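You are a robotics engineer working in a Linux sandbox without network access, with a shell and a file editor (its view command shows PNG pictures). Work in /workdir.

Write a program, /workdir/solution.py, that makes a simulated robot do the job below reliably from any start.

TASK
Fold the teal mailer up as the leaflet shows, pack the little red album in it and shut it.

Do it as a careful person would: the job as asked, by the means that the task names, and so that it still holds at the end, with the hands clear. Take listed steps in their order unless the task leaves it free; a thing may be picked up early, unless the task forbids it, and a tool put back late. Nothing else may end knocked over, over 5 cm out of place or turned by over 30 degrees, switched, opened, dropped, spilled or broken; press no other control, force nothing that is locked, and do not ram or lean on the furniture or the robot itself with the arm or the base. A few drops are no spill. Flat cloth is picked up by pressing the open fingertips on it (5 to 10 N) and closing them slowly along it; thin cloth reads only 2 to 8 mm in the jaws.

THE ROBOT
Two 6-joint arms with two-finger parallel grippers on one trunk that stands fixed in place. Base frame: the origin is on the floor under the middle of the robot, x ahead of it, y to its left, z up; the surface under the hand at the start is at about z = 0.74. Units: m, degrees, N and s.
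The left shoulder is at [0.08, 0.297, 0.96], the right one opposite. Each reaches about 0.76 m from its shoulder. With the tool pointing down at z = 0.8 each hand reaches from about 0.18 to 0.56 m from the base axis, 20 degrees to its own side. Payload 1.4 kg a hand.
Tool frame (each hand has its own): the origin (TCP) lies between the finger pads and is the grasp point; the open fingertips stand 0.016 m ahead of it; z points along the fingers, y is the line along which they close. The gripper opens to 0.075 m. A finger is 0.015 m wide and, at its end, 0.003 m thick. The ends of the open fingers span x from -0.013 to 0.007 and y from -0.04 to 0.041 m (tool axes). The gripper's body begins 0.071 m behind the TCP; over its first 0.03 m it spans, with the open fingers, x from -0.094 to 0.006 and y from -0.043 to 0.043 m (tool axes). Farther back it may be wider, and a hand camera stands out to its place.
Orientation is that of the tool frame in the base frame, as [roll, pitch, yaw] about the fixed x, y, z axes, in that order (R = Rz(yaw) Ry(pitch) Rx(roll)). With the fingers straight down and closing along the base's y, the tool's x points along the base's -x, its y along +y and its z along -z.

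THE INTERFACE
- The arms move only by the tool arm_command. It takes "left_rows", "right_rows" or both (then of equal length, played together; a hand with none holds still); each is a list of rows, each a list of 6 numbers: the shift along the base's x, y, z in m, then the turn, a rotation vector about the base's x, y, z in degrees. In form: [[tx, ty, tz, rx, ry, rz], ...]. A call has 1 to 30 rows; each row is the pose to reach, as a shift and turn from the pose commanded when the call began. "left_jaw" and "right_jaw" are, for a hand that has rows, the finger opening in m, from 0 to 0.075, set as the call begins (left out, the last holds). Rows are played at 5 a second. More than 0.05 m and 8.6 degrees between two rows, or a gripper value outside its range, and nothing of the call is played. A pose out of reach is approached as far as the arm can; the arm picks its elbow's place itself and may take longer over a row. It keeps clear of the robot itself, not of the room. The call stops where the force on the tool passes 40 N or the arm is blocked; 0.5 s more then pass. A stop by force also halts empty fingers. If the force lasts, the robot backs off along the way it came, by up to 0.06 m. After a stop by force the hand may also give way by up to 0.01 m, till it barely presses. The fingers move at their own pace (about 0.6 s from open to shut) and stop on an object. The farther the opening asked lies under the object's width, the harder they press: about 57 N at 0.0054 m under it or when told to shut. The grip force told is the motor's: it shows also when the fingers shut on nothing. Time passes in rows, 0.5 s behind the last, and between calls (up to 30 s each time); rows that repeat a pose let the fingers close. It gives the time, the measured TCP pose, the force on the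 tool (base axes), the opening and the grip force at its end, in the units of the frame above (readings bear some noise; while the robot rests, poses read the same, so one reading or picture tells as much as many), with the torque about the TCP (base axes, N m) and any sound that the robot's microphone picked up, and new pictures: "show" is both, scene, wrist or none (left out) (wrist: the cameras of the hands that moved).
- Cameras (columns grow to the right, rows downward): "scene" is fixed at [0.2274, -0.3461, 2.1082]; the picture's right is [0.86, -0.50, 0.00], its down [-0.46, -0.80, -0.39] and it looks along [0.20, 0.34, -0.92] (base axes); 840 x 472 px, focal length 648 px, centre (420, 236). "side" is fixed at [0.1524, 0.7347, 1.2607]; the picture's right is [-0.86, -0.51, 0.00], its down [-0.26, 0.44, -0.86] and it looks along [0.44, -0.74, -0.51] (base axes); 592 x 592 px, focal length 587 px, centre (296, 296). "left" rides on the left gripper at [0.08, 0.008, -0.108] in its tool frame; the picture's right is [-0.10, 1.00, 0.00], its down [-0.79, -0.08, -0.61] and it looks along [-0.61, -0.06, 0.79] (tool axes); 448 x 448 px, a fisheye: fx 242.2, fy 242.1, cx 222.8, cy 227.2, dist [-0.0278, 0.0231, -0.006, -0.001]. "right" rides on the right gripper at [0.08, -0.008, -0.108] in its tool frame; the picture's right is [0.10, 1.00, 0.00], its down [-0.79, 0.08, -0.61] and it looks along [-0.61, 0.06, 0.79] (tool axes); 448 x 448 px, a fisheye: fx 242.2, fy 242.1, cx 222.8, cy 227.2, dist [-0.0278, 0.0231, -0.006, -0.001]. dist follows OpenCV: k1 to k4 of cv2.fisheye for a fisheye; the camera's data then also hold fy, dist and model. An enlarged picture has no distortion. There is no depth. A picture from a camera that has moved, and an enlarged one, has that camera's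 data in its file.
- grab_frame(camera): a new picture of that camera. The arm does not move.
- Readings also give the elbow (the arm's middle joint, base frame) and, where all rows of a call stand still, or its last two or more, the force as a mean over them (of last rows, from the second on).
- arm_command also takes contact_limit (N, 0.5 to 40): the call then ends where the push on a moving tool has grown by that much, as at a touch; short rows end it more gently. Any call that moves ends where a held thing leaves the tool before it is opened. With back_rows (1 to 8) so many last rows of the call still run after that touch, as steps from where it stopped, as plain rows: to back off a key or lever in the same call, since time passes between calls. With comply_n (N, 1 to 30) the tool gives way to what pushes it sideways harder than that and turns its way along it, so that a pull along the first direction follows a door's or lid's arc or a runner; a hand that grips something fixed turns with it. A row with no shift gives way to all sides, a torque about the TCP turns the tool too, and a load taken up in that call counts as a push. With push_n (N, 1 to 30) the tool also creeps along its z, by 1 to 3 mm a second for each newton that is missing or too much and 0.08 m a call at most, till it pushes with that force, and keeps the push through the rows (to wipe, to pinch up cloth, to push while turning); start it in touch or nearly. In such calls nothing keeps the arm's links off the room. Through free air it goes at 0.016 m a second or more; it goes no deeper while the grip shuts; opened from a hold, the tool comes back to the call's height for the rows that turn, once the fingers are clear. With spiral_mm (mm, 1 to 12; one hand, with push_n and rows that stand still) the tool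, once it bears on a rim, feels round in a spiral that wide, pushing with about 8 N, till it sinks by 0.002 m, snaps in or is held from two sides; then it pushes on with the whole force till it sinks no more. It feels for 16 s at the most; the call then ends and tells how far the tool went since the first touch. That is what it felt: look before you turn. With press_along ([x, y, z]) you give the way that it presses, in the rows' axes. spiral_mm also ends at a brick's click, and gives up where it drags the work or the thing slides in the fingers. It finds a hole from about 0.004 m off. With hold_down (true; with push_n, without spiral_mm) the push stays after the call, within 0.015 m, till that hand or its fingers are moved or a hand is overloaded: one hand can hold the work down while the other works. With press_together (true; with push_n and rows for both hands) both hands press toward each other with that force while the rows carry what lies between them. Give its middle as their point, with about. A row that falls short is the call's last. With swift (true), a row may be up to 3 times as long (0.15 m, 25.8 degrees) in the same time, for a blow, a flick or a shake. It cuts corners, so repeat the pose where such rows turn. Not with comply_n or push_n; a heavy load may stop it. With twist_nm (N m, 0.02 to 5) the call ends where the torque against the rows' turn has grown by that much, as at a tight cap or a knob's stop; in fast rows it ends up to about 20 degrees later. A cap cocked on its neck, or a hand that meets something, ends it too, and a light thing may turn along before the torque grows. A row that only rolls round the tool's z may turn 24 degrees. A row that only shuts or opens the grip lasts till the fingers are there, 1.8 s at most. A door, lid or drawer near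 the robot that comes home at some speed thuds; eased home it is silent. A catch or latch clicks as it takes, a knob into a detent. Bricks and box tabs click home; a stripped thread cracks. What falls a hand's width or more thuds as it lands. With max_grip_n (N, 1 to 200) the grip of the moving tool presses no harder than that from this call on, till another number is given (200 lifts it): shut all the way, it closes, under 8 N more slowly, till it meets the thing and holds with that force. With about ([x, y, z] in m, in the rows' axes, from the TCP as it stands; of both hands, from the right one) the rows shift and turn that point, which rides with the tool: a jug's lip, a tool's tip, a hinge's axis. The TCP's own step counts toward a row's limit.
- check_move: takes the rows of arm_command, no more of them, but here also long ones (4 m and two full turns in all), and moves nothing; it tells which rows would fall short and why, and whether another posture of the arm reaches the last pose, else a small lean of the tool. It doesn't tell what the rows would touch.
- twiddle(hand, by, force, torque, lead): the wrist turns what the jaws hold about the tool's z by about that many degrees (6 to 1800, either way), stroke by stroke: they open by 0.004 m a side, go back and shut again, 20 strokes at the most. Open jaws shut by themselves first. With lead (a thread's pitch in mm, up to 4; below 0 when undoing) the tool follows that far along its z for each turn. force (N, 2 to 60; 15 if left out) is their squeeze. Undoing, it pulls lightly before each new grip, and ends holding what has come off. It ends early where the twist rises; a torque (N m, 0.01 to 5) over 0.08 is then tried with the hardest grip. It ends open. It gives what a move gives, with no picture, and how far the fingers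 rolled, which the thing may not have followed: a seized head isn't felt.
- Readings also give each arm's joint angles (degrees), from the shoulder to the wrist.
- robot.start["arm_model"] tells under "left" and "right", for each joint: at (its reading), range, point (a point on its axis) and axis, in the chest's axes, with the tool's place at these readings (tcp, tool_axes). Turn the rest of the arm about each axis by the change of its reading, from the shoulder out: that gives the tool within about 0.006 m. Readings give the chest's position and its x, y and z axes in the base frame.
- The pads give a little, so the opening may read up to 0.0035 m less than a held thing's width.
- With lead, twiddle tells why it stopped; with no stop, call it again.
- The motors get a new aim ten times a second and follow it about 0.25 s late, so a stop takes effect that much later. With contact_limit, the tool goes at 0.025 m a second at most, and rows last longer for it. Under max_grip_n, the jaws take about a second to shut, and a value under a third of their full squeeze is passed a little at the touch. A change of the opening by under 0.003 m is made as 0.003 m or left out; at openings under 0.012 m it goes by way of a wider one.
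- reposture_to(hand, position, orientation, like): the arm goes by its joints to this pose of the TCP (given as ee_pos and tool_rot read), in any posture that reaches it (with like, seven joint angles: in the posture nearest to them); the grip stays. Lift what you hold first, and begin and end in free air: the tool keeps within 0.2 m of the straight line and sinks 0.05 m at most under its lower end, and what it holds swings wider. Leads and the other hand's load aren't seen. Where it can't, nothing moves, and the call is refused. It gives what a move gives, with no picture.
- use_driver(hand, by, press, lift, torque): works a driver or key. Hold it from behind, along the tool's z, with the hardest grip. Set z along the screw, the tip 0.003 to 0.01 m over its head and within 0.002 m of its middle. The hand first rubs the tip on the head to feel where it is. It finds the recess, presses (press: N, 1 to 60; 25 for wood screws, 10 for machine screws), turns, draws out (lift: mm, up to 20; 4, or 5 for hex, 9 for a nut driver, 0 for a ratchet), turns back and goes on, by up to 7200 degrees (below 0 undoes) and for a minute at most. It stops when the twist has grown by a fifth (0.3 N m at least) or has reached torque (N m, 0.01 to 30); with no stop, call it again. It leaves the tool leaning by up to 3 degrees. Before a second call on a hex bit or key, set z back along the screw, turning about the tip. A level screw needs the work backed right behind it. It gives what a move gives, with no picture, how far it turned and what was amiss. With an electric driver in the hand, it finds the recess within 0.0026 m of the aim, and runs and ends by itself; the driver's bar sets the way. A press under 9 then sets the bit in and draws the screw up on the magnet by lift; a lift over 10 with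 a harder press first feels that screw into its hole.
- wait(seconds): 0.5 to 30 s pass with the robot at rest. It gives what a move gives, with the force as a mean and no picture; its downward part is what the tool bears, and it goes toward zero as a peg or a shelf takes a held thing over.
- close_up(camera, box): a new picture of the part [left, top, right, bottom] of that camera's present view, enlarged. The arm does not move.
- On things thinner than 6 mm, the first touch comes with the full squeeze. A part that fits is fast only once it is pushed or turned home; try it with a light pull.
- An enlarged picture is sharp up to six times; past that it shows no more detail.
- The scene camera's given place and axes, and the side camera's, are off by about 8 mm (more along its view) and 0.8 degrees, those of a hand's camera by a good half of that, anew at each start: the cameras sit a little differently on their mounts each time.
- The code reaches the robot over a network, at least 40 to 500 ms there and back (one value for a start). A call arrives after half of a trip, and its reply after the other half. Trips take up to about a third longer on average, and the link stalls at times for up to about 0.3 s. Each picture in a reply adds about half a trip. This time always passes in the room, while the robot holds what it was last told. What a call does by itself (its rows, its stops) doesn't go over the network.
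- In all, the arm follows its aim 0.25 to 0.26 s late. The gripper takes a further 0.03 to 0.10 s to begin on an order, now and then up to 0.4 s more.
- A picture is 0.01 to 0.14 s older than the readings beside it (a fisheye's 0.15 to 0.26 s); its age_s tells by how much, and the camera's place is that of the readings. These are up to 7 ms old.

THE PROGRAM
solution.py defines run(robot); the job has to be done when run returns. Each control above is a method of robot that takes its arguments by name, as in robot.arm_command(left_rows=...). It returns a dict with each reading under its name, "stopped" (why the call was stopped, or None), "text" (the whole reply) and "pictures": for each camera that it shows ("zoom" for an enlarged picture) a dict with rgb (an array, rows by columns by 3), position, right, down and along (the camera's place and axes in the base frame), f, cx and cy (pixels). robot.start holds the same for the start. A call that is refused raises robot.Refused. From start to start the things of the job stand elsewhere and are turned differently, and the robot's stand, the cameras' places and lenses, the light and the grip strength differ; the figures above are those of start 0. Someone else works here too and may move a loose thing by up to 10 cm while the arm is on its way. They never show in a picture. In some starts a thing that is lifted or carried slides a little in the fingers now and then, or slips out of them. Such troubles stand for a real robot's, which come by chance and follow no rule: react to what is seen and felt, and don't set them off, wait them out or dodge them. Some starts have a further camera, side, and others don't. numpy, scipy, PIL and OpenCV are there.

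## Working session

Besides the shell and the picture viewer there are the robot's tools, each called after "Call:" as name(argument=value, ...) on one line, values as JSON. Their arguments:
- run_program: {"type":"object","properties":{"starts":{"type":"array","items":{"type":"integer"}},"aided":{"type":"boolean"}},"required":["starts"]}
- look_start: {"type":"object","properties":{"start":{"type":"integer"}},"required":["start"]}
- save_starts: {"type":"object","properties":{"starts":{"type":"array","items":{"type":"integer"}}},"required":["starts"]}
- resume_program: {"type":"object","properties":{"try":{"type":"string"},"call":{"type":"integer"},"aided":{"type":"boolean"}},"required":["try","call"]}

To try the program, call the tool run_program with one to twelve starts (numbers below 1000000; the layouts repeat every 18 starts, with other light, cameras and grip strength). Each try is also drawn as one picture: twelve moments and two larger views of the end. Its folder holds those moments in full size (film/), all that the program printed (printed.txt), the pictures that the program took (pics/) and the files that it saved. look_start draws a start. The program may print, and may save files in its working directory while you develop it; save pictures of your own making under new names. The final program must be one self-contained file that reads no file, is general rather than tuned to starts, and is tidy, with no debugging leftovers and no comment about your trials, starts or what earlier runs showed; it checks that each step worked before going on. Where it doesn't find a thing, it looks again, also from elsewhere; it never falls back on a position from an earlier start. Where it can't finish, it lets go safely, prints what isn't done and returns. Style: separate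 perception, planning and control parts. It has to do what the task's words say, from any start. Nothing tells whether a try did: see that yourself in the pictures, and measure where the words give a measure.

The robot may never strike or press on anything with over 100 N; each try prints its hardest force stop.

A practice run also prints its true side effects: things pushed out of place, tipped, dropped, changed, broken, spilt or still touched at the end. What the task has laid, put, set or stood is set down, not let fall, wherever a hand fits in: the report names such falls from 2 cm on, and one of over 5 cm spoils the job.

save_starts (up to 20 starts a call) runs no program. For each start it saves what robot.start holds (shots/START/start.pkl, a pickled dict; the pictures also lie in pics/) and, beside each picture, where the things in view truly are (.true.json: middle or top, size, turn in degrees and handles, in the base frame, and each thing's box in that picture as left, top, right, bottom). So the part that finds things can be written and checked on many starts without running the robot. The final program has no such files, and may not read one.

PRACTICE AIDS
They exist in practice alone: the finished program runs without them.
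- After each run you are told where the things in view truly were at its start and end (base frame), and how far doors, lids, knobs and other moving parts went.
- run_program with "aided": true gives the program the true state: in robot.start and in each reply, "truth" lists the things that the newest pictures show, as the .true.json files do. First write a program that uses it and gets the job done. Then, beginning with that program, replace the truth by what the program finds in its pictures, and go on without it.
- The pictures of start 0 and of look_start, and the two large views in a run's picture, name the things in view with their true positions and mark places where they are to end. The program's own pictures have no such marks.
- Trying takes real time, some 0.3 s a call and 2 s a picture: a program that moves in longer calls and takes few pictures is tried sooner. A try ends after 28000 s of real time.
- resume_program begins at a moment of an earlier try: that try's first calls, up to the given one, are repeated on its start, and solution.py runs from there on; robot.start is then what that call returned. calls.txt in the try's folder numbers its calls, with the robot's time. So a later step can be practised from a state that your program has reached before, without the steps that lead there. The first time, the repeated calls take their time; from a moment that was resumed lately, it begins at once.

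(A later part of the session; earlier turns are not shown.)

```bash
cd /workdir; cat src/f_control.py src/e_plan.py
```

```text
from e_plan import *

FRICTION = vec(0.2, 1.25, 0.8, 0.6, 0.7, 0.55)
STIFFNESS = vec(80, 80, 80, 10, 10, 10) * 1000 * np.pi / 180


class Arm:
    """What is known of one arm. aim is the true pose that is wanted; command is what the motors were told for it."""

    def __init__(self, hand, reply):
        self.hand, self.errors = hand, ArmErrors(hand, ArmErrors.USUAL)
        self.travel, self.trim, self.contact = np.zeros(6), np.zeros(6), TIP
        self.read(reply)
        self.jaw = self.opening
        self.forget_command()

    def read(self, reply):
        R = Rotation.from_euler("xyz", reply[f"{self.hand}_tool_rot"], degrees=True).as_matrix()
        self.reading = Pose(1000 * np.array(reply[f"{self.hand}_ee_pos"], float), R)
        self.opening = 1000 * reply[f"{self.hand}_grip_width"]

    @property
    def pose(self):
        return self.errors.true_pose(self.reading, self.travel)

    def forget_command(self):
        self.command, self.aim, self.trim = self.reading, self.pose, np.zeros(6)

    def joint_error(self):
        return self.errors.read_joints(self.pose) - self.errors.read_joints(self.aim)

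    def commands(self, aims):
        """Lead each aim by the joints' friction, and by their give under the force that is to be exerted."""
        before, last, commands = self.errors.read_joints(self.aim), self.command, []
        for aim in aims:
            q = self.errors.read_joints(aim)
            self.travel = np.where(np.abs(q - before) > 0.02, np.sign(q - before), self.travel)
            _, points, axes = linkage(self.hand, q)
            give = np.cross(axes, aim.p + aim.R @ self.contact - points) @ aim.force / STIFFNESS
            led = q + (FRICTION + BACKLASH) * self.travel + give + self.trim
            p, R, _ = linkage(self.hand, np.clip(led, LIMITS[:, 0] - [0, 0, 4, 0, 0, 0], LIMITS[:, 1]))[0]
            shift, rotation = p - last.p, turn_of(R @ last.R.T)
            last = Pose(last.p + shift * min(1, 48 / (norm(shift) + 1e-9)), turn(rotation * min(1, 8.4 / (norm(rotation) + 1e-9))) @ last.R)
            commands.append(last)
            before = q
        return commands


class Hands:
    """Moves both arms through true poses."""

    def __init__(self, robot):
        self.robot, self.heard = robot, ""
        self.arms = {hand: Arm(hand, robot.start) for hand in HANDS}

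    def __getitem__(self, hand):
        return self.arms[hand]

    def take(self, reply):
        for arm in self.arms.values():
            arm.read(reply)
        self.heard += str(reply.get("heard") or "")
        return reply

    def wait(self, seconds):
        self.take(self.robot.wait(seconds=seconds))

    def move(self, ways, jaws=(), step=25, swing=6, rows=1, hold=2, **options):
        """ways gives a pose or a list of poses for each hand; each leg takes at least so many rows."""
        jaws = dict(jaws)
        ways = {**{hand: self[hand].aim for hand in jaws}, **ways}
        ways = {hand: [self[hand].aim] + ([way] if isinstance(way, Pose) else list(way)) for hand, way in ways.items()}
        aims = {hand: [] for hand in ways}
        for i in range(1, max(map(len, ways.values()))):
            legs = {hand: (way[min(i - 1, len(way) - 1)], way[min(i, len(way) - 1)]) for hand, way in ways.items()}
            n = int(np.ceil(max(max(norm(b.p - a.p) / step, norm(turn_of(b.R @ a.R.T)) / swing, norm(b.force - a.force) / 3, rows)
                                for a, b in legs.values()) - 1e-6))
            for hand, (a, b) in legs.items():
                rotation = turn_of(b.R @ a.R.T)
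                aims[hand] += [Pose(a.p + (b.p - a.p) * t, turn(rotation * t) @ a.R, a.force + (b.force - a.force) * t)
                               for t in np.arange(1, n + 1) / n]
        aims = {hand: way + way[-1:] * hold for hand, way in aims.items()}
        for first in range(0, max(map(len, aims.values())), 30):
            self.play({hand: way[first:first + 30] for hand, way in aims.items()}, jaws, options)

    def play(self, aims, jaws, options):
        arguments = dict(options)
        for hand, way in aims.items():
            arm = self[hand]
            commands = arm.commands(way)
            arguments[f"{hand}_rows"] = [np.r_[(c.p - arm.command.p) / 1000, turn_of(c.R @ arm.command.R.T)].tolist() for c in commands]
            arm.command, arm.aim = commands[-1], way[-1]
            if hand in jaws:
                arm.jaw = jaws[hand]
                arguments[f"{hand}_jaw"] = jaws[hand] / 1000
        reply = self.take(self.robot.arm_command(**arguments))
        if reply["stopped"]:
            for arm in self.arms.values():
                arm.forget_command()
            raise (Slip if "held thing" in reply["stopped"] else Setback)(f"a move was stopped: {reply['stopped']}")
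        for hand in aims:
            if f"{hand} hand out of reach" in reply["text"]:
                self.anchor(hand)

    def anchor(self, hand):
        """After a move that fell short, make the commanded pose the present one."""
        arm = self[hand]
        try:
            angles = Rotation.from_matrix(arm.reading.R).as_euler("xyz", degrees=True)
            self.take(self.robot.reposture_to(hand=hand, position=(arm.reading.p / 1000).tolist(), orientation=angles.tolist()))
        except self.robot.Refused:
            pass
        arm.forget_command()

    def go(self, hand, way, jaw=None, **options):
        self.move({hand: way}, {} if jaw is None else {hand: jaw}, **options)

    def grip(self, jaws, **options):
        self.move({}, jaws, hold=4, **options)

    def settle(self, *hands, tolerance=2.0):
        """Take out what is left of the error, in free air."""
        for _ in range(3):
            off = [self[h] for h in hands if norm(self[h].pose.p - self[h].aim.p) > tolerance
                   or norm(turn_of(self[h].pose.R @ self[h].aim.R.T)) > 1.5]
            if not off:
                return
            for arm in off:
                error = arm.joint_error()
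                large = np.abs(error) > 0.15
                arm.travel = np.where(large, -np.sign(error), arm.travel)
                arm.trim = np.clip(arm.trim - 0.7 * error * large, -1.5, 1.5)
            self.move({arm.hand: arm.aim for arm in off})


class Eyes:
    """Takes pictures and corrects their cameras' places."""

    def __init__(self, robot, hands):
        self.robot, self.hands = robot, hands
        self.fixed = {name: View(picture) for name, picture in robot.start["pictures"].items() if name in ("scene", "side")}
        self.offsets = {name: np.zeros(6) for name in self.fixed}

    def snap(self, camera):
        return View(self.robot.grab_frame(camera=camera)["pictures"][camera])

    def wrist(self, hand):
        view, arm = self.snap(hand), self.hands[hand]
        view.position, view.axes = arm.errors.true_camera(view.position, view.axes, arm.reading, arm.travel)
        return view

    def enlarged(self, camera, points):
        """A fixed camera's picture of the part of its view that holds the points, or of all of it."""
        whole = self.fixed[camera]
        pixels, edge = whole.project(points), 45 * whole.density(points.mean(0))
        box = np.clip([pixels.min(0) - edge, pixels.max(0) + edge], 0, whole.size[::-1]).astype(int)
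        if (box[1] - box[0]).min() < 30:
            view = self.snap(camera)
        else:
            view = View(self.robot.close_up(camera=camera, box=box.ravel().tolist())["pictures"]["zoom"])
        view.move(self.offsets[camera])
        return view

    def align(self, camera, box):
        """Correct a fixed camera's place by the flat mailer; tells whether it saw enough of it."""
        self.offsets[camera] = np.zeros(6)
        fit = fit_edges([self.enlarged(camera, box.cloud())], box, {}, (10, 1), (35, 25, 15, 8, 5, 3, 3))
        self.offsets[camera] = fit.offsets[0]
        return fit.agreeing > 100

    def views(self, points, hands=HANDS):
        return [self.enlarged(camera, points) for camera in self.fixed] + [self.wrist(hand) for hand in hands]
from d_see import *


def tool(lean, toward, x_heading):
    """Fingers down, then leaned so that they point toward one azimuth; the tool's x began along the other."""
    return turn(cross(bearing(toward), EZ) * lean) @ frame(-EZ, bearing(x_heading))


def hand_tool(hand, lean, toward, x_heading):
    """As tool for the right hand, mirrored for the left."""
    return tool(lean, toward, x_heading) if hand == "right" else tool(lean, 180 - toward, 180 - x_heading)


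def pad(opening):
    """The end of the finger on the tool's y side; a negative opening gives the other one."""
    return vec(-2, opening / 2, 16)


def at(box, point, R, tip=TIP, force=ZERO):
    """The pose with its tip at a point; point, orientation and force are in the mailer's frame."""
    R = box.axes @ R
    return Pose(box.origin + box.axes @ np.asarray(point, float) - R @ tip, R, box.axes @ np.asarray(force, float))


def reach_out(hand, point, lean, force=ZERO):
    """Fingertips at a point of the base frame, leaning away from the hand's shoulder."""
    out = azimuth(point - SHOULDER[hand])
    R = tool(lean, out, out + 180)
    return Pose(point - R @ TIP, R, np.asarray(force, float))


def drawn_back(pose, distance):
    return Pose(pose.p - pose.R[:, 2] * distance, pose.R)


def shifted(pose, shift):
    return Pose(pose.p + shift, pose.R, pose.force)


def rest_pose(hand):
    return reach_out(hand, vec(260, -400 * SIDE[hand], 905), 0)


class Pinch(namedtuple("Pinch", "panel x y heading flip z", defaults=[CARD / 2])):
    """A grip on a panel: place of the TCP and heading of the fingers in the flat blank; flip is the side of the tool's y."""

    def pose(self, box, force=ZERO):
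        R, t = box.frames()[self.panel]
        z, y = bearing(self.heading), self.flip * EZ
        return Pose(R @ vec(self.x, self.y, self.z) + t, R @ np.array([cross(y, z), y, z]).T, box.axes @ np.asarray(force, float))

    def as_held(self, box, pose):
        R, t = box.frames()[self.panel]
        x, y, _ = (pose.p - t) @ R
        return self._replace(x=x, y=y, heading=self.heading + wrap(azimuth(pose.R[:, 2] @ R) - self.heading))


def plan_way(hand, start, goal, opening, things, other_hand, room=25.0):
    """Poses that lead through free air from start to goal, and what is left of the cost of coming near anything."""
    trees = cKDTree(things), cKDTree(other_hand)
    q0, q1, rotation = joints(hand, start), joints(hand, goal), turn_of(goal.R @ start.R.T)
    tips = start.p + start.R @ TIP, goal.p + goal.R @ TIP

    def way(x, by_joints):
        for t in np.linspace(0, 1, 13)[1:]:
            s = np.clip((t - x[6]) / (1 - x[6] - x[7]), 0, 1)
            R = linkage(hand, q0 + (q1 - q0) * s)[0].R if by_joints and t < 1 else turn(rotation * s) @ start.R
            detour = [np.interp(t, [0, 0.25, 0.75, 1], [0, a, b, 0]) for a, b in zip(x[:3], x[3:6])]
            yield Pose(tips[0] * (1 - t) + tips[1] * t + detour - R @ TIP, R)

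    def gaps(pose):
        points = hand_points(pose, opening)
        body = np.vstack([points, wrist_points(hand, pose)])
        return vec(trees[0].query(body, distance_upper_bound=room)[0].min(),
                   trees[1].query(body, distance_upper_bound=room + 15)[0].min() - 15,
                   points[:, 2].min() - TABLE + 5, trunk_gap(points), 4 * margin(hand, pose))

    def cost(x, by_joints, bound):
        total, q = (norm(x[:3]) + norm(x[3:6])) / 330, q0
        for pose in list(way(x, by_joints))[:-1]:
            before, q = q, joints(hand, pose)
            total += max(0, np.abs(q - before).max() - 25) / 5 + 10 * np.sum(np.maximum(0, 1 - gaps(pose) / room) ** 2)
            if total > bound:
                break
        return total

    best = (1e9, None, None)
    for by_joints in (False, True):
        for up in (0, 50, 100):
            x = vec(0, 0, up, 0, 0, up, 0.1, 0.1)
            best = min(best, (cost(x, by_joints, best[0]), x, by_joints), key=lambda entry: entry[0])
    random = np.random.default_rng(0)
    for _ in range(150):
        if best[0] < 0.8:
            break
        x = best[1] + random.normal(size=8) * np.repeat([30, 0.1], [6, 2]) * (random.random(8) < 0.5)
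        x[6:] = np.clip(x[6:], 0, 0.4)
        by_joints = best[2] ^ (random.random() < 0.15)
        best = min(best, (cost(x, by_joints, best[0]), x, by_joints), key=lambda entry: entry[0])
    return list(way(*best[1:])), best[0]


def freedom(hand, pose, opening=0.0, other_hand=None):
    """Millimetres of room toward the robot's body and its joint limits."""
    room = 4 * margin(hand, pose)
    if room > 0:
        points = hand_points(pose, opening)
        room = min(room, trunk_gap(points))
        if other_hand is not None:
            room = min(room, cKDTree(other_hand).query(points)[0].min() - 15)
    return room


def survey_poses(hand, box, random):
    """Endless varied poses over the work place from which the hand's camera sees the flat mailer."""
    middle = box.origin + 50 * box.axes[:, 1]
    while True:
        R = turn(-90 * EZ) @ hand_tool(hand, random.uniform(0, 60), random.uniform(60, 260), random.uniform(-180, 180))
        tip = random.uniform([280, -110 - 40 * SIDE[hand], TABLE + 60], [500, 190 - 40 * SIDE[hand], TABLE + 150])
        pose = Pose(tip - R @ TIP, R)
        sight = middle - pose.p - R @ vec(80, 0, -108)
        if unit(sight) @ R @ vec(-0.61, 0, 0.79) > 0.8 and norm(sight) > 200 and freedom(hand, pose, 75) > 40:
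            points = hand_points(pose, 75)
            if points[:, 2].min() > TABLE + 50 and points[:, 0].max() < 560:
                yield pose


def drag_plan(box, goal):
    """A spot on the flat blank and a lean for each hand's fingertips, and the mailer's states on the way."""
    steps = int(max(norm(goal.origin - box.origin) / 20, abs(goal["yaw"] - box["yaw"]) / 8)) + 1
    states = [box.toward(goal, share) for share in np.linspace(0, 1, steps + 1)]

    def room(choice):
        least = 40
        for state in states[:-1:2] + states[-1:]:
            left, right = (reach_out(hand, state.origin + state.axes @ spot, lean) for hand, (spot, lean) in zip(HANDS, choice))
            least = min(least, freedom("left", left), freedom("right", right, 0, hand_points(left, 0)))
        return least

    lefts = [(vec(x, y, CARD), lean) for x, y in ((-125, 0), (-110, 85), (-50, 150)) for lean in (20, 5)]
    rights = [(vec(x, y, CARD), lean) for x, y in ((120, 0), (165, 10)) for lean in (20, 35)]
    return dict(zip(HANDS, max(((a, b) for a in lefts for b in rights), key=room))), states


def least_lean(hand, points):
    """The smallest lean with which the fingertips reach all the points."""
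    return max(range(10, 80, 5), key=lambda lean: min(10, *(margin(hand, reach_out(hand, p, lean)) for p in points)))
```

```bash
cd /workdir; cat src/d_see.py src/b_mailer.py; cat dev/n.py; cat solution.py
```

```text
from b_mailer import *
from c_arm import *

TEAL, WOOD = 0.62, 0.17


class View:
    """A picture with its camera. tint is 0 on the table, about 0.3 on grey things and 1 on teal card."""

    def __init__(self, picture):
        self.data = picture
        self.position = 1000 * np.array(picture["position"], float)
        self.axes = frame(picture["along"], np.array(picture["right"], float))
        self.rgb = cv2.GaussianBlur(np.asarray(picture["rgb"], "f4"), (0, 0), 0.8) + 6
        self.size = self.rgb.shape[:2]
        tint = np.log((self.rgb[..., 1] + self.rgb[..., 2]) / 2 / self.rgb[..., 0])
        wood = tint[(tint < -0.27) & (tint > -0.75) & (self.rgb[..., 0] > 90)]
        self.table_tint = float(np.median(wood)) if wood.size > 500 else -0.5
        self.tint = np.where(self.rgb.max(2) > 20, tint - self.table_tint, 0.35).astype("f4")
        evidence = (self.tint > TEAL).astype("f4") - (self.tint < WOOD)
        self.evidence = cv2.resize(evidence, None, fx=0.25, fy=0.25, interpolation=cv2.INTER_AREA)

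    def move(self, offset):
        """Shift (mm) and turn (degrees) the camera in its own axes."""
        self.position, self.axes = self.position + self.axes @ offset[:3], self.axes @ turn(offset[3:])

    def project(self, points, offset=None):
        d = self.data
        c = (points - self.position) @ self.axes
        if offset is not None:
            c = (c - offset[:3]) @ turn(offset[3:])
        if d.get("dist") is None:
            xy = c[..., :2] / np.maximum(c[..., 2:], 1.0)
        else:
            r = np.hypot(c[..., :1], c[..., 1:2]) + 1e-9
            a = np.arctan2(r, c[..., 2:])
            xy = c[..., :2] / r * a * np.polyval([*d["dist"][::-1], 1], np.minimum(a, 1.5) ** 2)
        return xy * [d["f"], d.get("fy") or d["f"]] + [d["cx"] - 0.5, d["cy"] - 0.5]

    def red(self):
        r, g, b = self.rgb.transpose(2, 0, 1)
        return cv2.morphologyEx(((g - b < 0.3 * (r - b)) & (self.tint < 0)).astype("u1"), cv2.MORPH_OPEN, np.ones((2, 2)))

    def density(self, points):
        """Pixels per millimetre."""
        return self.data["f"] / np.linalg.norm(points - self.position, axis=-1)


def sample(image, pixels, outside):
    pixels = pixels.astype("f4")
    return cv2.remap(image, pixels[..., 0], pixels[..., 1], cv2.INTER_LINEAR, borderValue=outside)


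def painted(polygons, shape, scale=1.0):
    mask = np.zeros(shape, "u1")
    for polygon in polygons:
        cv2.fillPoly(mask, [np.clip((polygon + 0.5) * scale * 8 - 4, -30000, 30000).astype("i4")], 1, shift=3)
    return mask


def by_panel(pixels):
    return np.split(pixels, np.flatnonzero(np.diff(RIM.panel)) + 1)


def rim_points(stacked, lift=0.0, chosen=slice(None), out=0.0):
    """Outline points in the base frame, lift mm above the middle of the card and out mm beyond the edge."""
    R, t = stacked
    panel = RIM.panel[chosen]
    local = RIM.point[chosen] + out * RIM.normal[chosen] + np.multiply.outer(lift, EZ)
    return np.einsum("nij,nj->ni", R[panel], local) + t[panel]


def unhidden(stacked, points, eye):
    """Which of the points no panel hides from the eye."""
    R, t = stacked
    near = np.einsum("pji,pnj->pni", R, points - t[:, None]) - EZ * CARD / 2
    far = (np.einsum("pji,pj->pi", R, eye - t) - EZ * CARD / 2)[:, None]
    hit = near + (far - near) * (near[..., 2:] / (near[..., 2:] - far[..., 2:] + 1e-9))
    crossed = (near[..., 2] * far[..., 2] < 0) & (np.abs(near[..., 2]) > 0.5)
    return ~(crossed & (panel_at(hit) == np.arange(len(R))[:, None])).any(0)


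Matches = namedtuple("Matches", "chosen lift target normal density")


def rim_profiles(view, stacked, offset, lift):
    """Pixels of the outline points, outward normals in the picture, pixels per mm, and which points can be used."""
    points = rim_points(stacked, lift)
    pixels, density = view.project(points, offset), view.density(points)
    along = pixels - np.roll(pixels, 1, 0)
    length = np.linalg.norm(along, axis=1)
    normal = along[:, ::-1] * [1, -1] / (length[:, None] + 1e-9)
    outward = view.project(rim_points(stacked, lift, out=1.0), offset) - pixels
    normal *= np.where(np.sum(normal * outward, 1) < 0, -1, 1)[:, None]
    inside = ((pixels > 0) & (pixels < view.size[::-1])).all(1)
    return pixels, normal, density, inside & ~RIM.corner & (length > density)


def match_silhouette(view, stacked, offset, reach):
    """Pair points of the model's silhouette with the edge of the teal, looking up to reach mm away."""
    R, t = stacked
    lift = (np.sign(np.einsum("ni,ni->n", R[:, :, 2], view.position - t) - CARD / 2) * CARD / 2)[RIM.panel]
    pixels, normal, density, usable = rim_profiles(view, stacked, offset, lift)
    beside = sample(painted(by_panel(pixels), view.size), pixels[:, None] + normal[:, None] * vec(2.5, 5)[:, None], 1)
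    chosen = np.flatnonzero(usable & (beside.max(1) == 0))
    if not chosen.size:
        return None
    pixels, normal, density = pixels[chosen], normal[chosen], density[chosen]
    half = int(min(60, reach * density.max())) + 6
    steps = np.arange(-half, half + 1.0)
    line = pixels[:, None] + normal[:, None] * steps[:, None]
    tint = sample(view.tint, line, 0.35)
    teal = tint > TEAL
    edge = np.zeros_like(teal)
    edge[:, 5:-6] = teal[:, 4:-7] & teal[:, 5:-6] & ~teal[:, 6:-5] & ~teal[:, 7:-4] & ~teal[:, 9:-2]
    rows, k = np.arange(len(chosen)), np.argmin(np.where(edge, np.abs(steps), 1e3), 1).clip(5, len(steps) - 7)
    window = line[rows[:, None], k[:, None] + np.arange(-2, 5)]
    colour = sample(view.rgb, window, 0)
    level = (colour[..., 1] + colour[..., 2]) / 2 - colour[..., 0] * np.exp(view.table_tint + 0.5)
    shift = steps[k] - 2.5 + np.clip((level - level[:, -1:]) / (level[:, :1] - level[:, -1:] + 1e-3), 0, 1).sum(1)
    bright = colour[:, -1].min(1) > 110
    unshaded = (tint[rows, k + 4] < WOOD) | (shift > 1.5) | (bright & (reach < 10))
    framed = ((window[:, -1] > 1) & (window[:, -1] < np.subtract(view.size[::-1], 2))).all(1)
    good = edge[rows, k] & (np.abs(shift) < reach * density + 1) & unshaded & framed
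    return Matches(chosen[good], lift[chosen[good]], (pixels + normal * shift[:, None])[good], normal[good], density[good])


def match_cut_edges(view, stacked, offset, reach):
    """Pair cut edges that face the camera with brown lines that have teal on both sides."""
    pixels, normal, density, usable = rim_profiles(view, stacked, offset, 0.0)
    points = rim_points(stacked)
    width = np.abs(np.sum((view.project(rim_points(stacked, CARD), offset) - pixels) * normal, 1))
    facing = np.sum((rim_points(stacked, out=1.0) - points) * (view.position - points), 1) > 0
    chosen = np.flatnonzero(usable & RIM.cut & facing & (width > 1.5) & (width < 24))
    chosen = chosen[unhidden(stacked, rim_points(stacked, 0.0, chosen, 1.0), view.position)]
    if not chosen.size:
        return None
    pixels, normal, density = pixels[chosen], normal[chosen], density[chosen]
    pace = np.maximum(width[chosen], 3) / 4
    half = int(min(50, (reach * density / pace).max())) + 6
    steps = np.arange(-half, half + 1.0) * pace[:, None]
    line = pixels[:, None] + normal[:, None] * steps[..., None]
    sideways = (normal[:, ::-1] * [1, -1] * density[:, None])[:, None]
    tint = np.mean([sample(view.tint, line + sideways * s, 0.35) for s in (-2, 0, 2)], 0)
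    flanks = np.minimum(np.roll(tint, 4, 1), np.roll(tint, -4, 1))
    dip = np.where(flanks > TEAL, flanks - (tint + np.roll(tint, 1, 1) + np.roll(tint, -1, 1)) / 3, 0)
    peak = (dip > 0.3) & (dip >= np.roll(dip, 1, 1)) & (dip >= np.roll(dip, -1, 1))
    peak[:, :4] = peak[:, -4:] = False
    rows, k = np.arange(len(chosen))[:, None], np.argmin(np.where(peak, np.abs(steps), 1e3), 1).clip(4, 2 * half - 4)[:, None]
    window = k + np.arange(-3, 4)
    depth = np.maximum(flanks[rows, k] - tint[rows, window], 1e-3)
    shift = (depth * steps[rows, window]).sum(1) / depth.sum(1)
    good = peak[rows, k][:, 0] & (np.abs(shift) < reach * density + 1)
    return Matches(chosen[good], np.zeros(good.sum()), (pixels + normal * shift[:, None])[good], normal[good], density[good])


Fit = namedtuple("Fit", "box offsets information agreeing")


def fit_edges(views, box, spread, camera_spread=None, reaches=(12, 12, 8, 8, 5, 5, 3, 3), start=None):
    """Fit the entries of box named in spread to the card's edges; with camera_spread also each camera's offset."""
    names = list(spread)
    cameras = np.tile(np.repeat(camera_spread, 3), len(views)) if camera_spread else np.zeros(0)
    prior, sigma = np.r_[[box[n] for n in names], 0 * cameras], np.r_[list(spread.values()), cameras]
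    x = np.r_[[(start or box)[n] for n in names], 0 * cameras]

    def unpack(x):
        return box.but(zip(names, x)), list(x[len(names):].reshape(-1, 6)) or [None] * len(views)

    def misfit(x, pairs):
        model, offsets = unpack(x)
        stacked = model.stacked()
        return np.concatenate([np.zeros(0)] + [
            np.sum((views[i].project(rim_points(stacked, m.lift, m.chosen), offsets[i]) - m.target) * m.normal, 1) / m.density
            for i, m in pairs])

    for reach in reaches:
        model, offsets = unpack(x)
        stacked = model.stacked()
        pairs = [(i, m) for i, view in enumerate(views) for match in (match_silhouette, match_cut_edges)
                 if (m := match(view, stacked, offsets[i], reach))]
        error = misfit(x, pairs)
        J = np.array([misfit(x + 0.01 * e, pairs) - error for e in np.eye(len(x))]).T / 0.01
        step = np.zeros(len(x))
        for _ in range(4):
            weight = 0.3 / (1 + ((error + J @ step) / (reach / 3)) ** 2) / max(1, reach / 5) ** 2
            information = J.T @ (J * weight[:, None]) + np.diag(sigma ** -2.0)
            step = -np.linalg.solve(information, J.T @ (weight * error) + (x - prior) / sigma ** 2)
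        x = x + step
    return Fit(*unpack(x), information, int((np.abs(error + J @ step) < 1.5).sum()))


def overlap(views, box):
    """Area in square millimetres of teal under the model's silhouette, less that of bare table."""
    points = rim_points(box.stacked())
    return sum(16 * float(view.evidence[painted(by_panel(view.project(points)), view.evidence.shape, 0.25) > 0].sum())
               / max(view.density(box.origin), 1.2) ** 2 for view in views)


def search(score, values, spread, rounds=(1.0, 0.5, 0.25)):
    """Improve the dict of values one entry at a time, with steps in proportion to its spread."""
    best = score(values)
    for scale in rounds:
        for name, sigma in spread.items():
            centre = values
            for k in (-2, -1, 1, 2):
                trial = {**centre, name: centre[name] + k * scale * sigma}
                if (merit := score(trial)) > best:
                    best, values = merit, trial
    return values


def fit_mailer(views, box, spread):
    """Refine the expected state: roughly by areas where it is very uncertain, then by edges."""
    rough = {name: sigma for name, sigma in spread.items() if sigma >= (6 if name in POSE else 8)}
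    start = search(lambda m: overlap(views, Mailer(m)) - 60 * sum(((m[n] - box[n]) / s) ** 2 for n, s in rough.items()),
                   box, rough, (1.0, 0.7, 0.5, 0.25))
    fits = [fit_edges(views, box, spread, start=guess) for guess in ([box, start] if rough else [box])]
    return max(fits, key=lambda fit: fit.agreeing + overlap(views, fit.box) / 30)


def top_view(view, image, height, step, outside=0):
    """The picture laid onto a level plane; rows run along x from 0, columns along y from -600."""
    grid = np.mgrid[0:1000:step, -600:600:step, height:height + 1][..., 0].transpose(1, 2, 0)
    return sample(image, view.project(grid), outside)


def find_flat_mailer(views, step=5):
    """Best place of the flat blank on the table, and the share of it that is seen as teal."""
    seen = np.clip(sum(top_view(v, (v.tint > TEAL).astype("f4") - (v.tint < WOOD), TABLE + CARD, step) for v in views), -1, 1)
    found = []
    for yaw in range(-250, 110, 4):
        outline = rim_points(flat_mailer(0, 0, yaw).stacked())[:, 1::-1] / step + 60
        shape = painted(by_panel(outline), (121, 121)).astype("f4")
        _, best, _, (column, row) = cv2.minMaxLoc(cv2.filter2D(seen, -1, shape / shape.sum(), borderType=cv2.BORDER_CONSTANT))
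        found.append((best, row * step, column * step - 600, yaw))
    share, x, y, yaw = max(found)
    return flat_mailer(x, y, yaw), share


def find_album(views, floor=TABLE):
    """The album lying flat at that height, or None."""
    reds = [view.red() for view in views]
    top = floor + ALBUM_SIZE[2]
    candidates = []
    for view, red in zip(views, reds):
        seen = cv2.morphologyEx(top_view(view, red, top, 2), cv2.MORPH_CLOSE, np.ones((5, 5)))
        for contour in cv2.findContours(seen, cv2.RETR_EXTERNAL, cv2.CHAIN_APPROX_SIMPLE)[0]:
            (column, row), (a, b), angle = cv2.minAreaRect(contour)
            if 15 < min(a, b) and max(a, b) < 70:
                candidates.append(dict(x=2 * row, y=2 * column - 600, yaw=-angle + (90 if a < b else 0)))

    def album(values):
        return Album(vec(values["x"], values["y"], top - ALBUM_SIZE[2] / 2), values["yaw"])

    def patch(view, red, values):
        """Red around the album's place, with the print on its cover filled in."""
        near = painted([view.project(album(values).centre + 90 * np.array([bearing(a) for a in range(0, 360, 30)]))], view.size)
        points = cv2.findNonZero(red & near)
        return np.zeros_like(red) if points is None else painted([cv2.convexHull(points)[:, 0]], view.size)

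    def score(values, patches):
        total = 0
        for view, red in zip(views, patches):
            corners = view.project(album_corners(album(values))).astype("f4")
            cover, body = painted([corners[:4]], view.size) > 0, painted([cv2.convexHull(corners)[:, 0]], view.size) > 0
            bare = cover & (red == 0) & (view.tint < WOOD)
            total += (int(red[body].sum()) + 0.2 * int(red[cover].sum()) - int(bare.sum())) / view.density(album(values).centre) ** 2
        return total

    results = []
    for guess in candidates:
        if all(np.hypot(guess["x"] - other["x"], guess["y"] - other["y"]) > 40 for _, other in results):
            patches = [patch(view, red, guess) for view, red in zip(views, reds)]
            values = search(lambda v: score(v, patches), guess, dict(x=6, y=6, yaw=10), (1, 0.5, 0.25, 0.12, 0.06))
            results.append((score(values, patches), values))
    merit, values = max(results, key=lambda result: result[0], default=(0, None))
    return album(values) if merit > 2500 else None


Sighting = namedtuple("Sighting", "reading travel nominal position axes weight")


def sight_camera(view, box):
    """Where the camera truly is, judged by the flat mailer, with the weight of that finding; None if it is not seen."""
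    fit = fit_edges([view], box, {}, (12, 4), (35, 35, 25, 25, 15, 15, 8, 8, 5, 3, 3))
    if fit.agreeing < 90:
        return None
    view.move(fit.offsets[0])
    covariance = np.linalg.inv(fit.information) + np.diag(np.repeat([0.4, 0.07], 3) ** 2)
    return view.position, view.axes, np.linalg.cholesky(np.linalg.inv(covariance)).T


def solve_arm_errors(sightings, box):
    """Errors of both arms, and the mailer's place, that explain the sightings of each hand's camera."""
    def placed(x):
        return box.but(x=box["x"] + x[0], y=box["y"] + x[1], yaw=box["yaw"] + x[2])

    def errors(x):
        return {hand: ArmErrors(hand, ArmErrors.USUAL + values) for hand, values in zip(HANDS, np.split(x[3:], 2))}

    def misfit(x):
        moved, rows = placed(x), []
        R = box.axes @ moved.axes.T
        for hand, arm in errors(x).items():
            for s in sightings[hand]:
                position, axes = arm.true_camera(*s.nominal, s.reading, s.travel)
                shift = R @ (position - moved.origin) + box.origin - s.position
                rows.append(s.weight @ np.r_[shift @ s.axes, turn_of(s.axes.T @ R @ axes)])
        return np.r_[np.concatenate(rows), x / np.r_[20, 20, 3, ArmErrors.SPREAD, ArmErrors.SPREAD]]

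    solution = least_squares(misfit, np.zeros(37), loss="soft_l1", f_scale=2.0, max_nfev=12, ftol=1e-3)
    return errors(solution.x), placed(solution.x), float(np.median(np.abs(solution.fun)))
from a_math import *

CARD = 3.0


def arc(cx, cy, radius, start, end, n=6):
    return [(cx + radius * cos(a), cy + radius * sin(a)) for a in np.linspace(start, end, n)]


def blank():
    """Panels of the flat blank: parent, a point of the crease, the way out from it, outline."""
    panels = {
        "base": (None, None, None, [(-93.2, -59), (93.2, -59), (93.2, 59), (-93.2, 59)]),
        "front": ("base", (0, -59), -EY, [(-90, -59), (-90, -111.3), *arc(0, -111.3, 10, 180, 0), (90, -111.3), (90, -59)]),
        "back": ("base", (0, 59), EY, [(-90, 59), (90, 59), (90, 112.3), (-90, 112.3)]),
        "lid": ("back", (0, 112.3), EY, [(-82, 112.3), (82, 112.3), (82, 226.7), (-82, 226.7)]),
        "tuck": ("lid", (0, 226.7), EY, [(-77.5, 226.7), (77.5, 226.7), *arc(57.5, 253, 20, 0, 90), *arc(-57.5, 253, 20, 90, 180)]),
    }
    ear = [(89.9, 61.5), (141, 61.5), (145, 65), (145, 93), (120, 108), (89.9, 109.5)]
    inner = [(153.1, 56), (204.5, 53)]
    halves = {
        "front ear": ("front", 89.9, [(x, -y) for x, y in ear]),
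        "back ear": ("back", 89.9, ear),
        "wing": ("lid", 82, [(82, 115), (95, 119.5), (110, 135), (126, 165), (126, 204), (82, 219)]),
        "outer": ("base", 93.2, [(93.2, -59.5), (146.4, -59.5), (146.4, 59.5), (93.2, 59.5)]),
        "top": ("outer", 146.4, [(146.4, -56.3), (153.1, -56.3), (153.1, 56.3), (146.4, 56.3)]),
        "inner": ("top", 153.1, inner + [(x, -y) for x, y in inner[::-1]]),
    }
    for side, k in (("left", -1), ("right", 1)):
        for name, (parent, crease, outline) in halves.items():
            parent = parent if parent in panels else f"{side} {parent}"
            panels[f"{side} {name}"] = (parent, (k * crease, 0), k * EX, [(k * x, y) for x, y in outline])
    return panels


PANELS = blank()
HINGES = list(PANELS)[1:]
POSE = ["x", "y", "z", "yaw", "pitch", "roll"]


def paint_blank():
    """Panel number of each square millimetre of the flat blank, -1 beside it."""
    image = np.full((500, 500), -1, "i2")
    for i, (*_, outline) in enumerate(PANELS.values()):
        cv2.fillPoly(image, [np.round((np.array(outline) + BLANK_ORIGIN) * 8).astype("i4")], i, shift=3)
    return image


BLANK_ORIGIN = vec(250, 170)
BLANK = paint_blank()


def panel_at(points):
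    cell = np.clip(np.nan_to_num(points[..., :2]) + BLANK_ORIGIN + 0.5, 0, 499).astype(int)
    return BLANK[cell[..., 1], cell[..., 0]]


class Rim:
    """Points along all outlines in the flat blank."""

    def __init__(self, step=4.0):
        rows = []
        for i, (*_, outline) in enumerate(PANELS.values()):
            corners = np.array(outline, float)
            if cv2.contourArea(corners.astype("f4"), True) < 0:
                corners = corners[::-1]
            for a, b in zip(corners, np.roll(corners, -1, 0)):
                n, d = int(np.ceil(norm(b - a) / step)), unit(b - a)
                rows += [(*(a + (b - a) * t / n), CARD / 2, d[1], -d[0], 0, i, t) for t in range(n)]
        rows = np.array(rows)
        self.point, self.normal, self.panel = rows[:, :3], rows[:, 3:6], rows[:, 6].astype(int)
        self.corner = rows[:, 7] == 0
        beyond = panel_at(self.point + 1.5 * self.normal)
        parent = np.array([-9] + [list(PANELS).index(PANELS[name][0]) for name in HINGES])
        self.cut = (beyond < 0) | ((parent[beyond] != self.panel) & (parent[self.panel] != beyond))


RIM = Rim()


class Mailer(dict):
    """Pose and crease angles. Own frame: origin under the base's middle, x to the right, y to the back."""

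    def but(self, changes=(), **more):
        return Mailer({**self, **dict(changes), **more})

    def toward(self, other, share):
        return Mailer({name: value + (other[name] - value) * share for name, value in self.items()})

    def level(self):
        return self.but(z=TABLE, pitch=0, roll=0)

    def tipped(self, pivot, **angles):
        """With another pitch or roll, turned about a point of the base."""
        box = self.but(angles)
        return box.but(zip("xyz", self.origin + (self.axes - box.axes) @ pivot))

    @property
    def origin(self):
        return vec(self["x"], self["y"], self["z"])

    @property
    def axes(self):
        return turn(EZ * self["yaw"]) @ turn([self["pitch"], self["roll"], 0])

    def own(self, point):
        return (point - self.origin) @ self.axes

    def spot(self, panel, x, y, z=CARD / 2):
        """Where a point of the flat blank is now, in the mailer's own frame."""
        R, t = self.frames()[panel]
        return self.own(R @ vec(x, y, z) + t)

    def frames(self):
        """Rotation and shift that carry each panel from the flat blank into the base frame."""
        frames = {"base": (self.axes, self.origin)}
        for name in HINGES:
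            parent, point, out, _ = PANELS[name]
            (Rp, tp), pivot, R = frames[parent], vec(*point, CARD / 2), turn(cross(out, EZ) * self[name])
            frames[name] = (Rp @ R, tp + Rp @ (pivot - R @ pivot))
        return frames

    def stacked(self):
        R, t = zip(*self.frames().values())
        return np.array(R), np.array(t)

    def cloud(self):
        grid = np.mgrid[-210:210:6, -115:275:6, 1.5:2].reshape(3, -1).T
        grid = grid[panel_at(grid) >= 0]
        points, panel = np.vstack([grid, RIM.point]), np.r_[panel_at(grid), RIM.panel]
        R, t = self.stacked()
        return np.einsum("nij,nj->ni", R[panel], points) + t[panel]


def flat_mailer(x, y, yaw):
    return Mailer(dict.fromkeys(POSE + HINGES, 0.0), x=x, y=y, z=TABLE, yaw=yaw)


ALBUM_SIZE = vec(56, 90, 22)
Album = namedtuple("Album", "centre yaw")


def album_corners(album):
    """The four upper corners, then the four lower ones."""
    signs = np.array([(x, y, z) for z in (1, -1) for x, y in ((1, 1), (-1, 1), (-1, -1), (1, -1))])
    return (signs * ALBUM_SIZE / 2) @ turn(EZ * album.yaw).T + album.centre
#!/usr/bin/env python3
"""n.py [run] [from-step] : compact notes; only looks that are off, and the last of each step"""
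import sys,glob,re,os
a=sys.argv[1:]; run=a[0] if a and a[0]!='-' else sorted(os.listdir('/workdir/runs'))[-1][:3]; frm=a[1] if len(a)>1 else None; ALL=os.environ.get('ALL'); only=os.environ.get('S')
for d in sorted(glob.glob(f'/workdir/runs/{run}_*')):
    if only and d.split('start')[-1] not in only.split(','): continue
    print('##',d.split('_')[-1]); L=open(d+'/notes.txt').read().replace('array','').replace('np.float64','').split('\n')[:-1]
    if frm:
        k=[i for i,l in enumerate(L) if l.startswith('=== '+frm)]
        L=L[k[0]+1:] if k else (L if not any('calib' in l for l in L) else L[-3:])
    for i,l in enumerate(L):
        nxt=L[i+1] if i+1<len(L) else '==='
        if '] look' in l:
            errs=[abs(int(x)) for x in re.findall(r'\(([+-]\d+)\)',re.sub(r' [lr][ti]=\S+','',l))]; m=re.search(r'dxy=\[\s*(-?\d+)\s+(-?\d+)\]',l)
            bad=max(errs,default=0)>=6 or (m and max(abs(int(m[1])),abs(int(m[2])))>=3)
            if not(ALL or bad or nxt.startswith(('===','SETB'))): continue
            l=re.sub(r'dxy=\[\s*-?[01]\s+-?[01]\] ?','',l); l=re.sub(r'dyaw=-?[01] ','',l); l=re.sub(r' [zpr]-?[01](?= )','',l); l=re.sub(r'tilt=[01] ?','',l); l=re.sub(r' [lr][fb]e=-?\d(?= |$)','',l); l=l.replace(' look','')
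        if l.startswith('==='): l=l.replace(' done at call','')
        if os.environ.get('V') and re.search(os.environ['V'],l): continue
        print(re.sub(r'\[ +','[',re.sub(r' +',' ',l)).strip()[:int(os.environ.get('W',170))])
import sys; sys.path.insert(0,'/workdir/dev')
from harness import *
def run(robot): steps(robot,SHUTTING[7:],resume=('095_start3',551))
```

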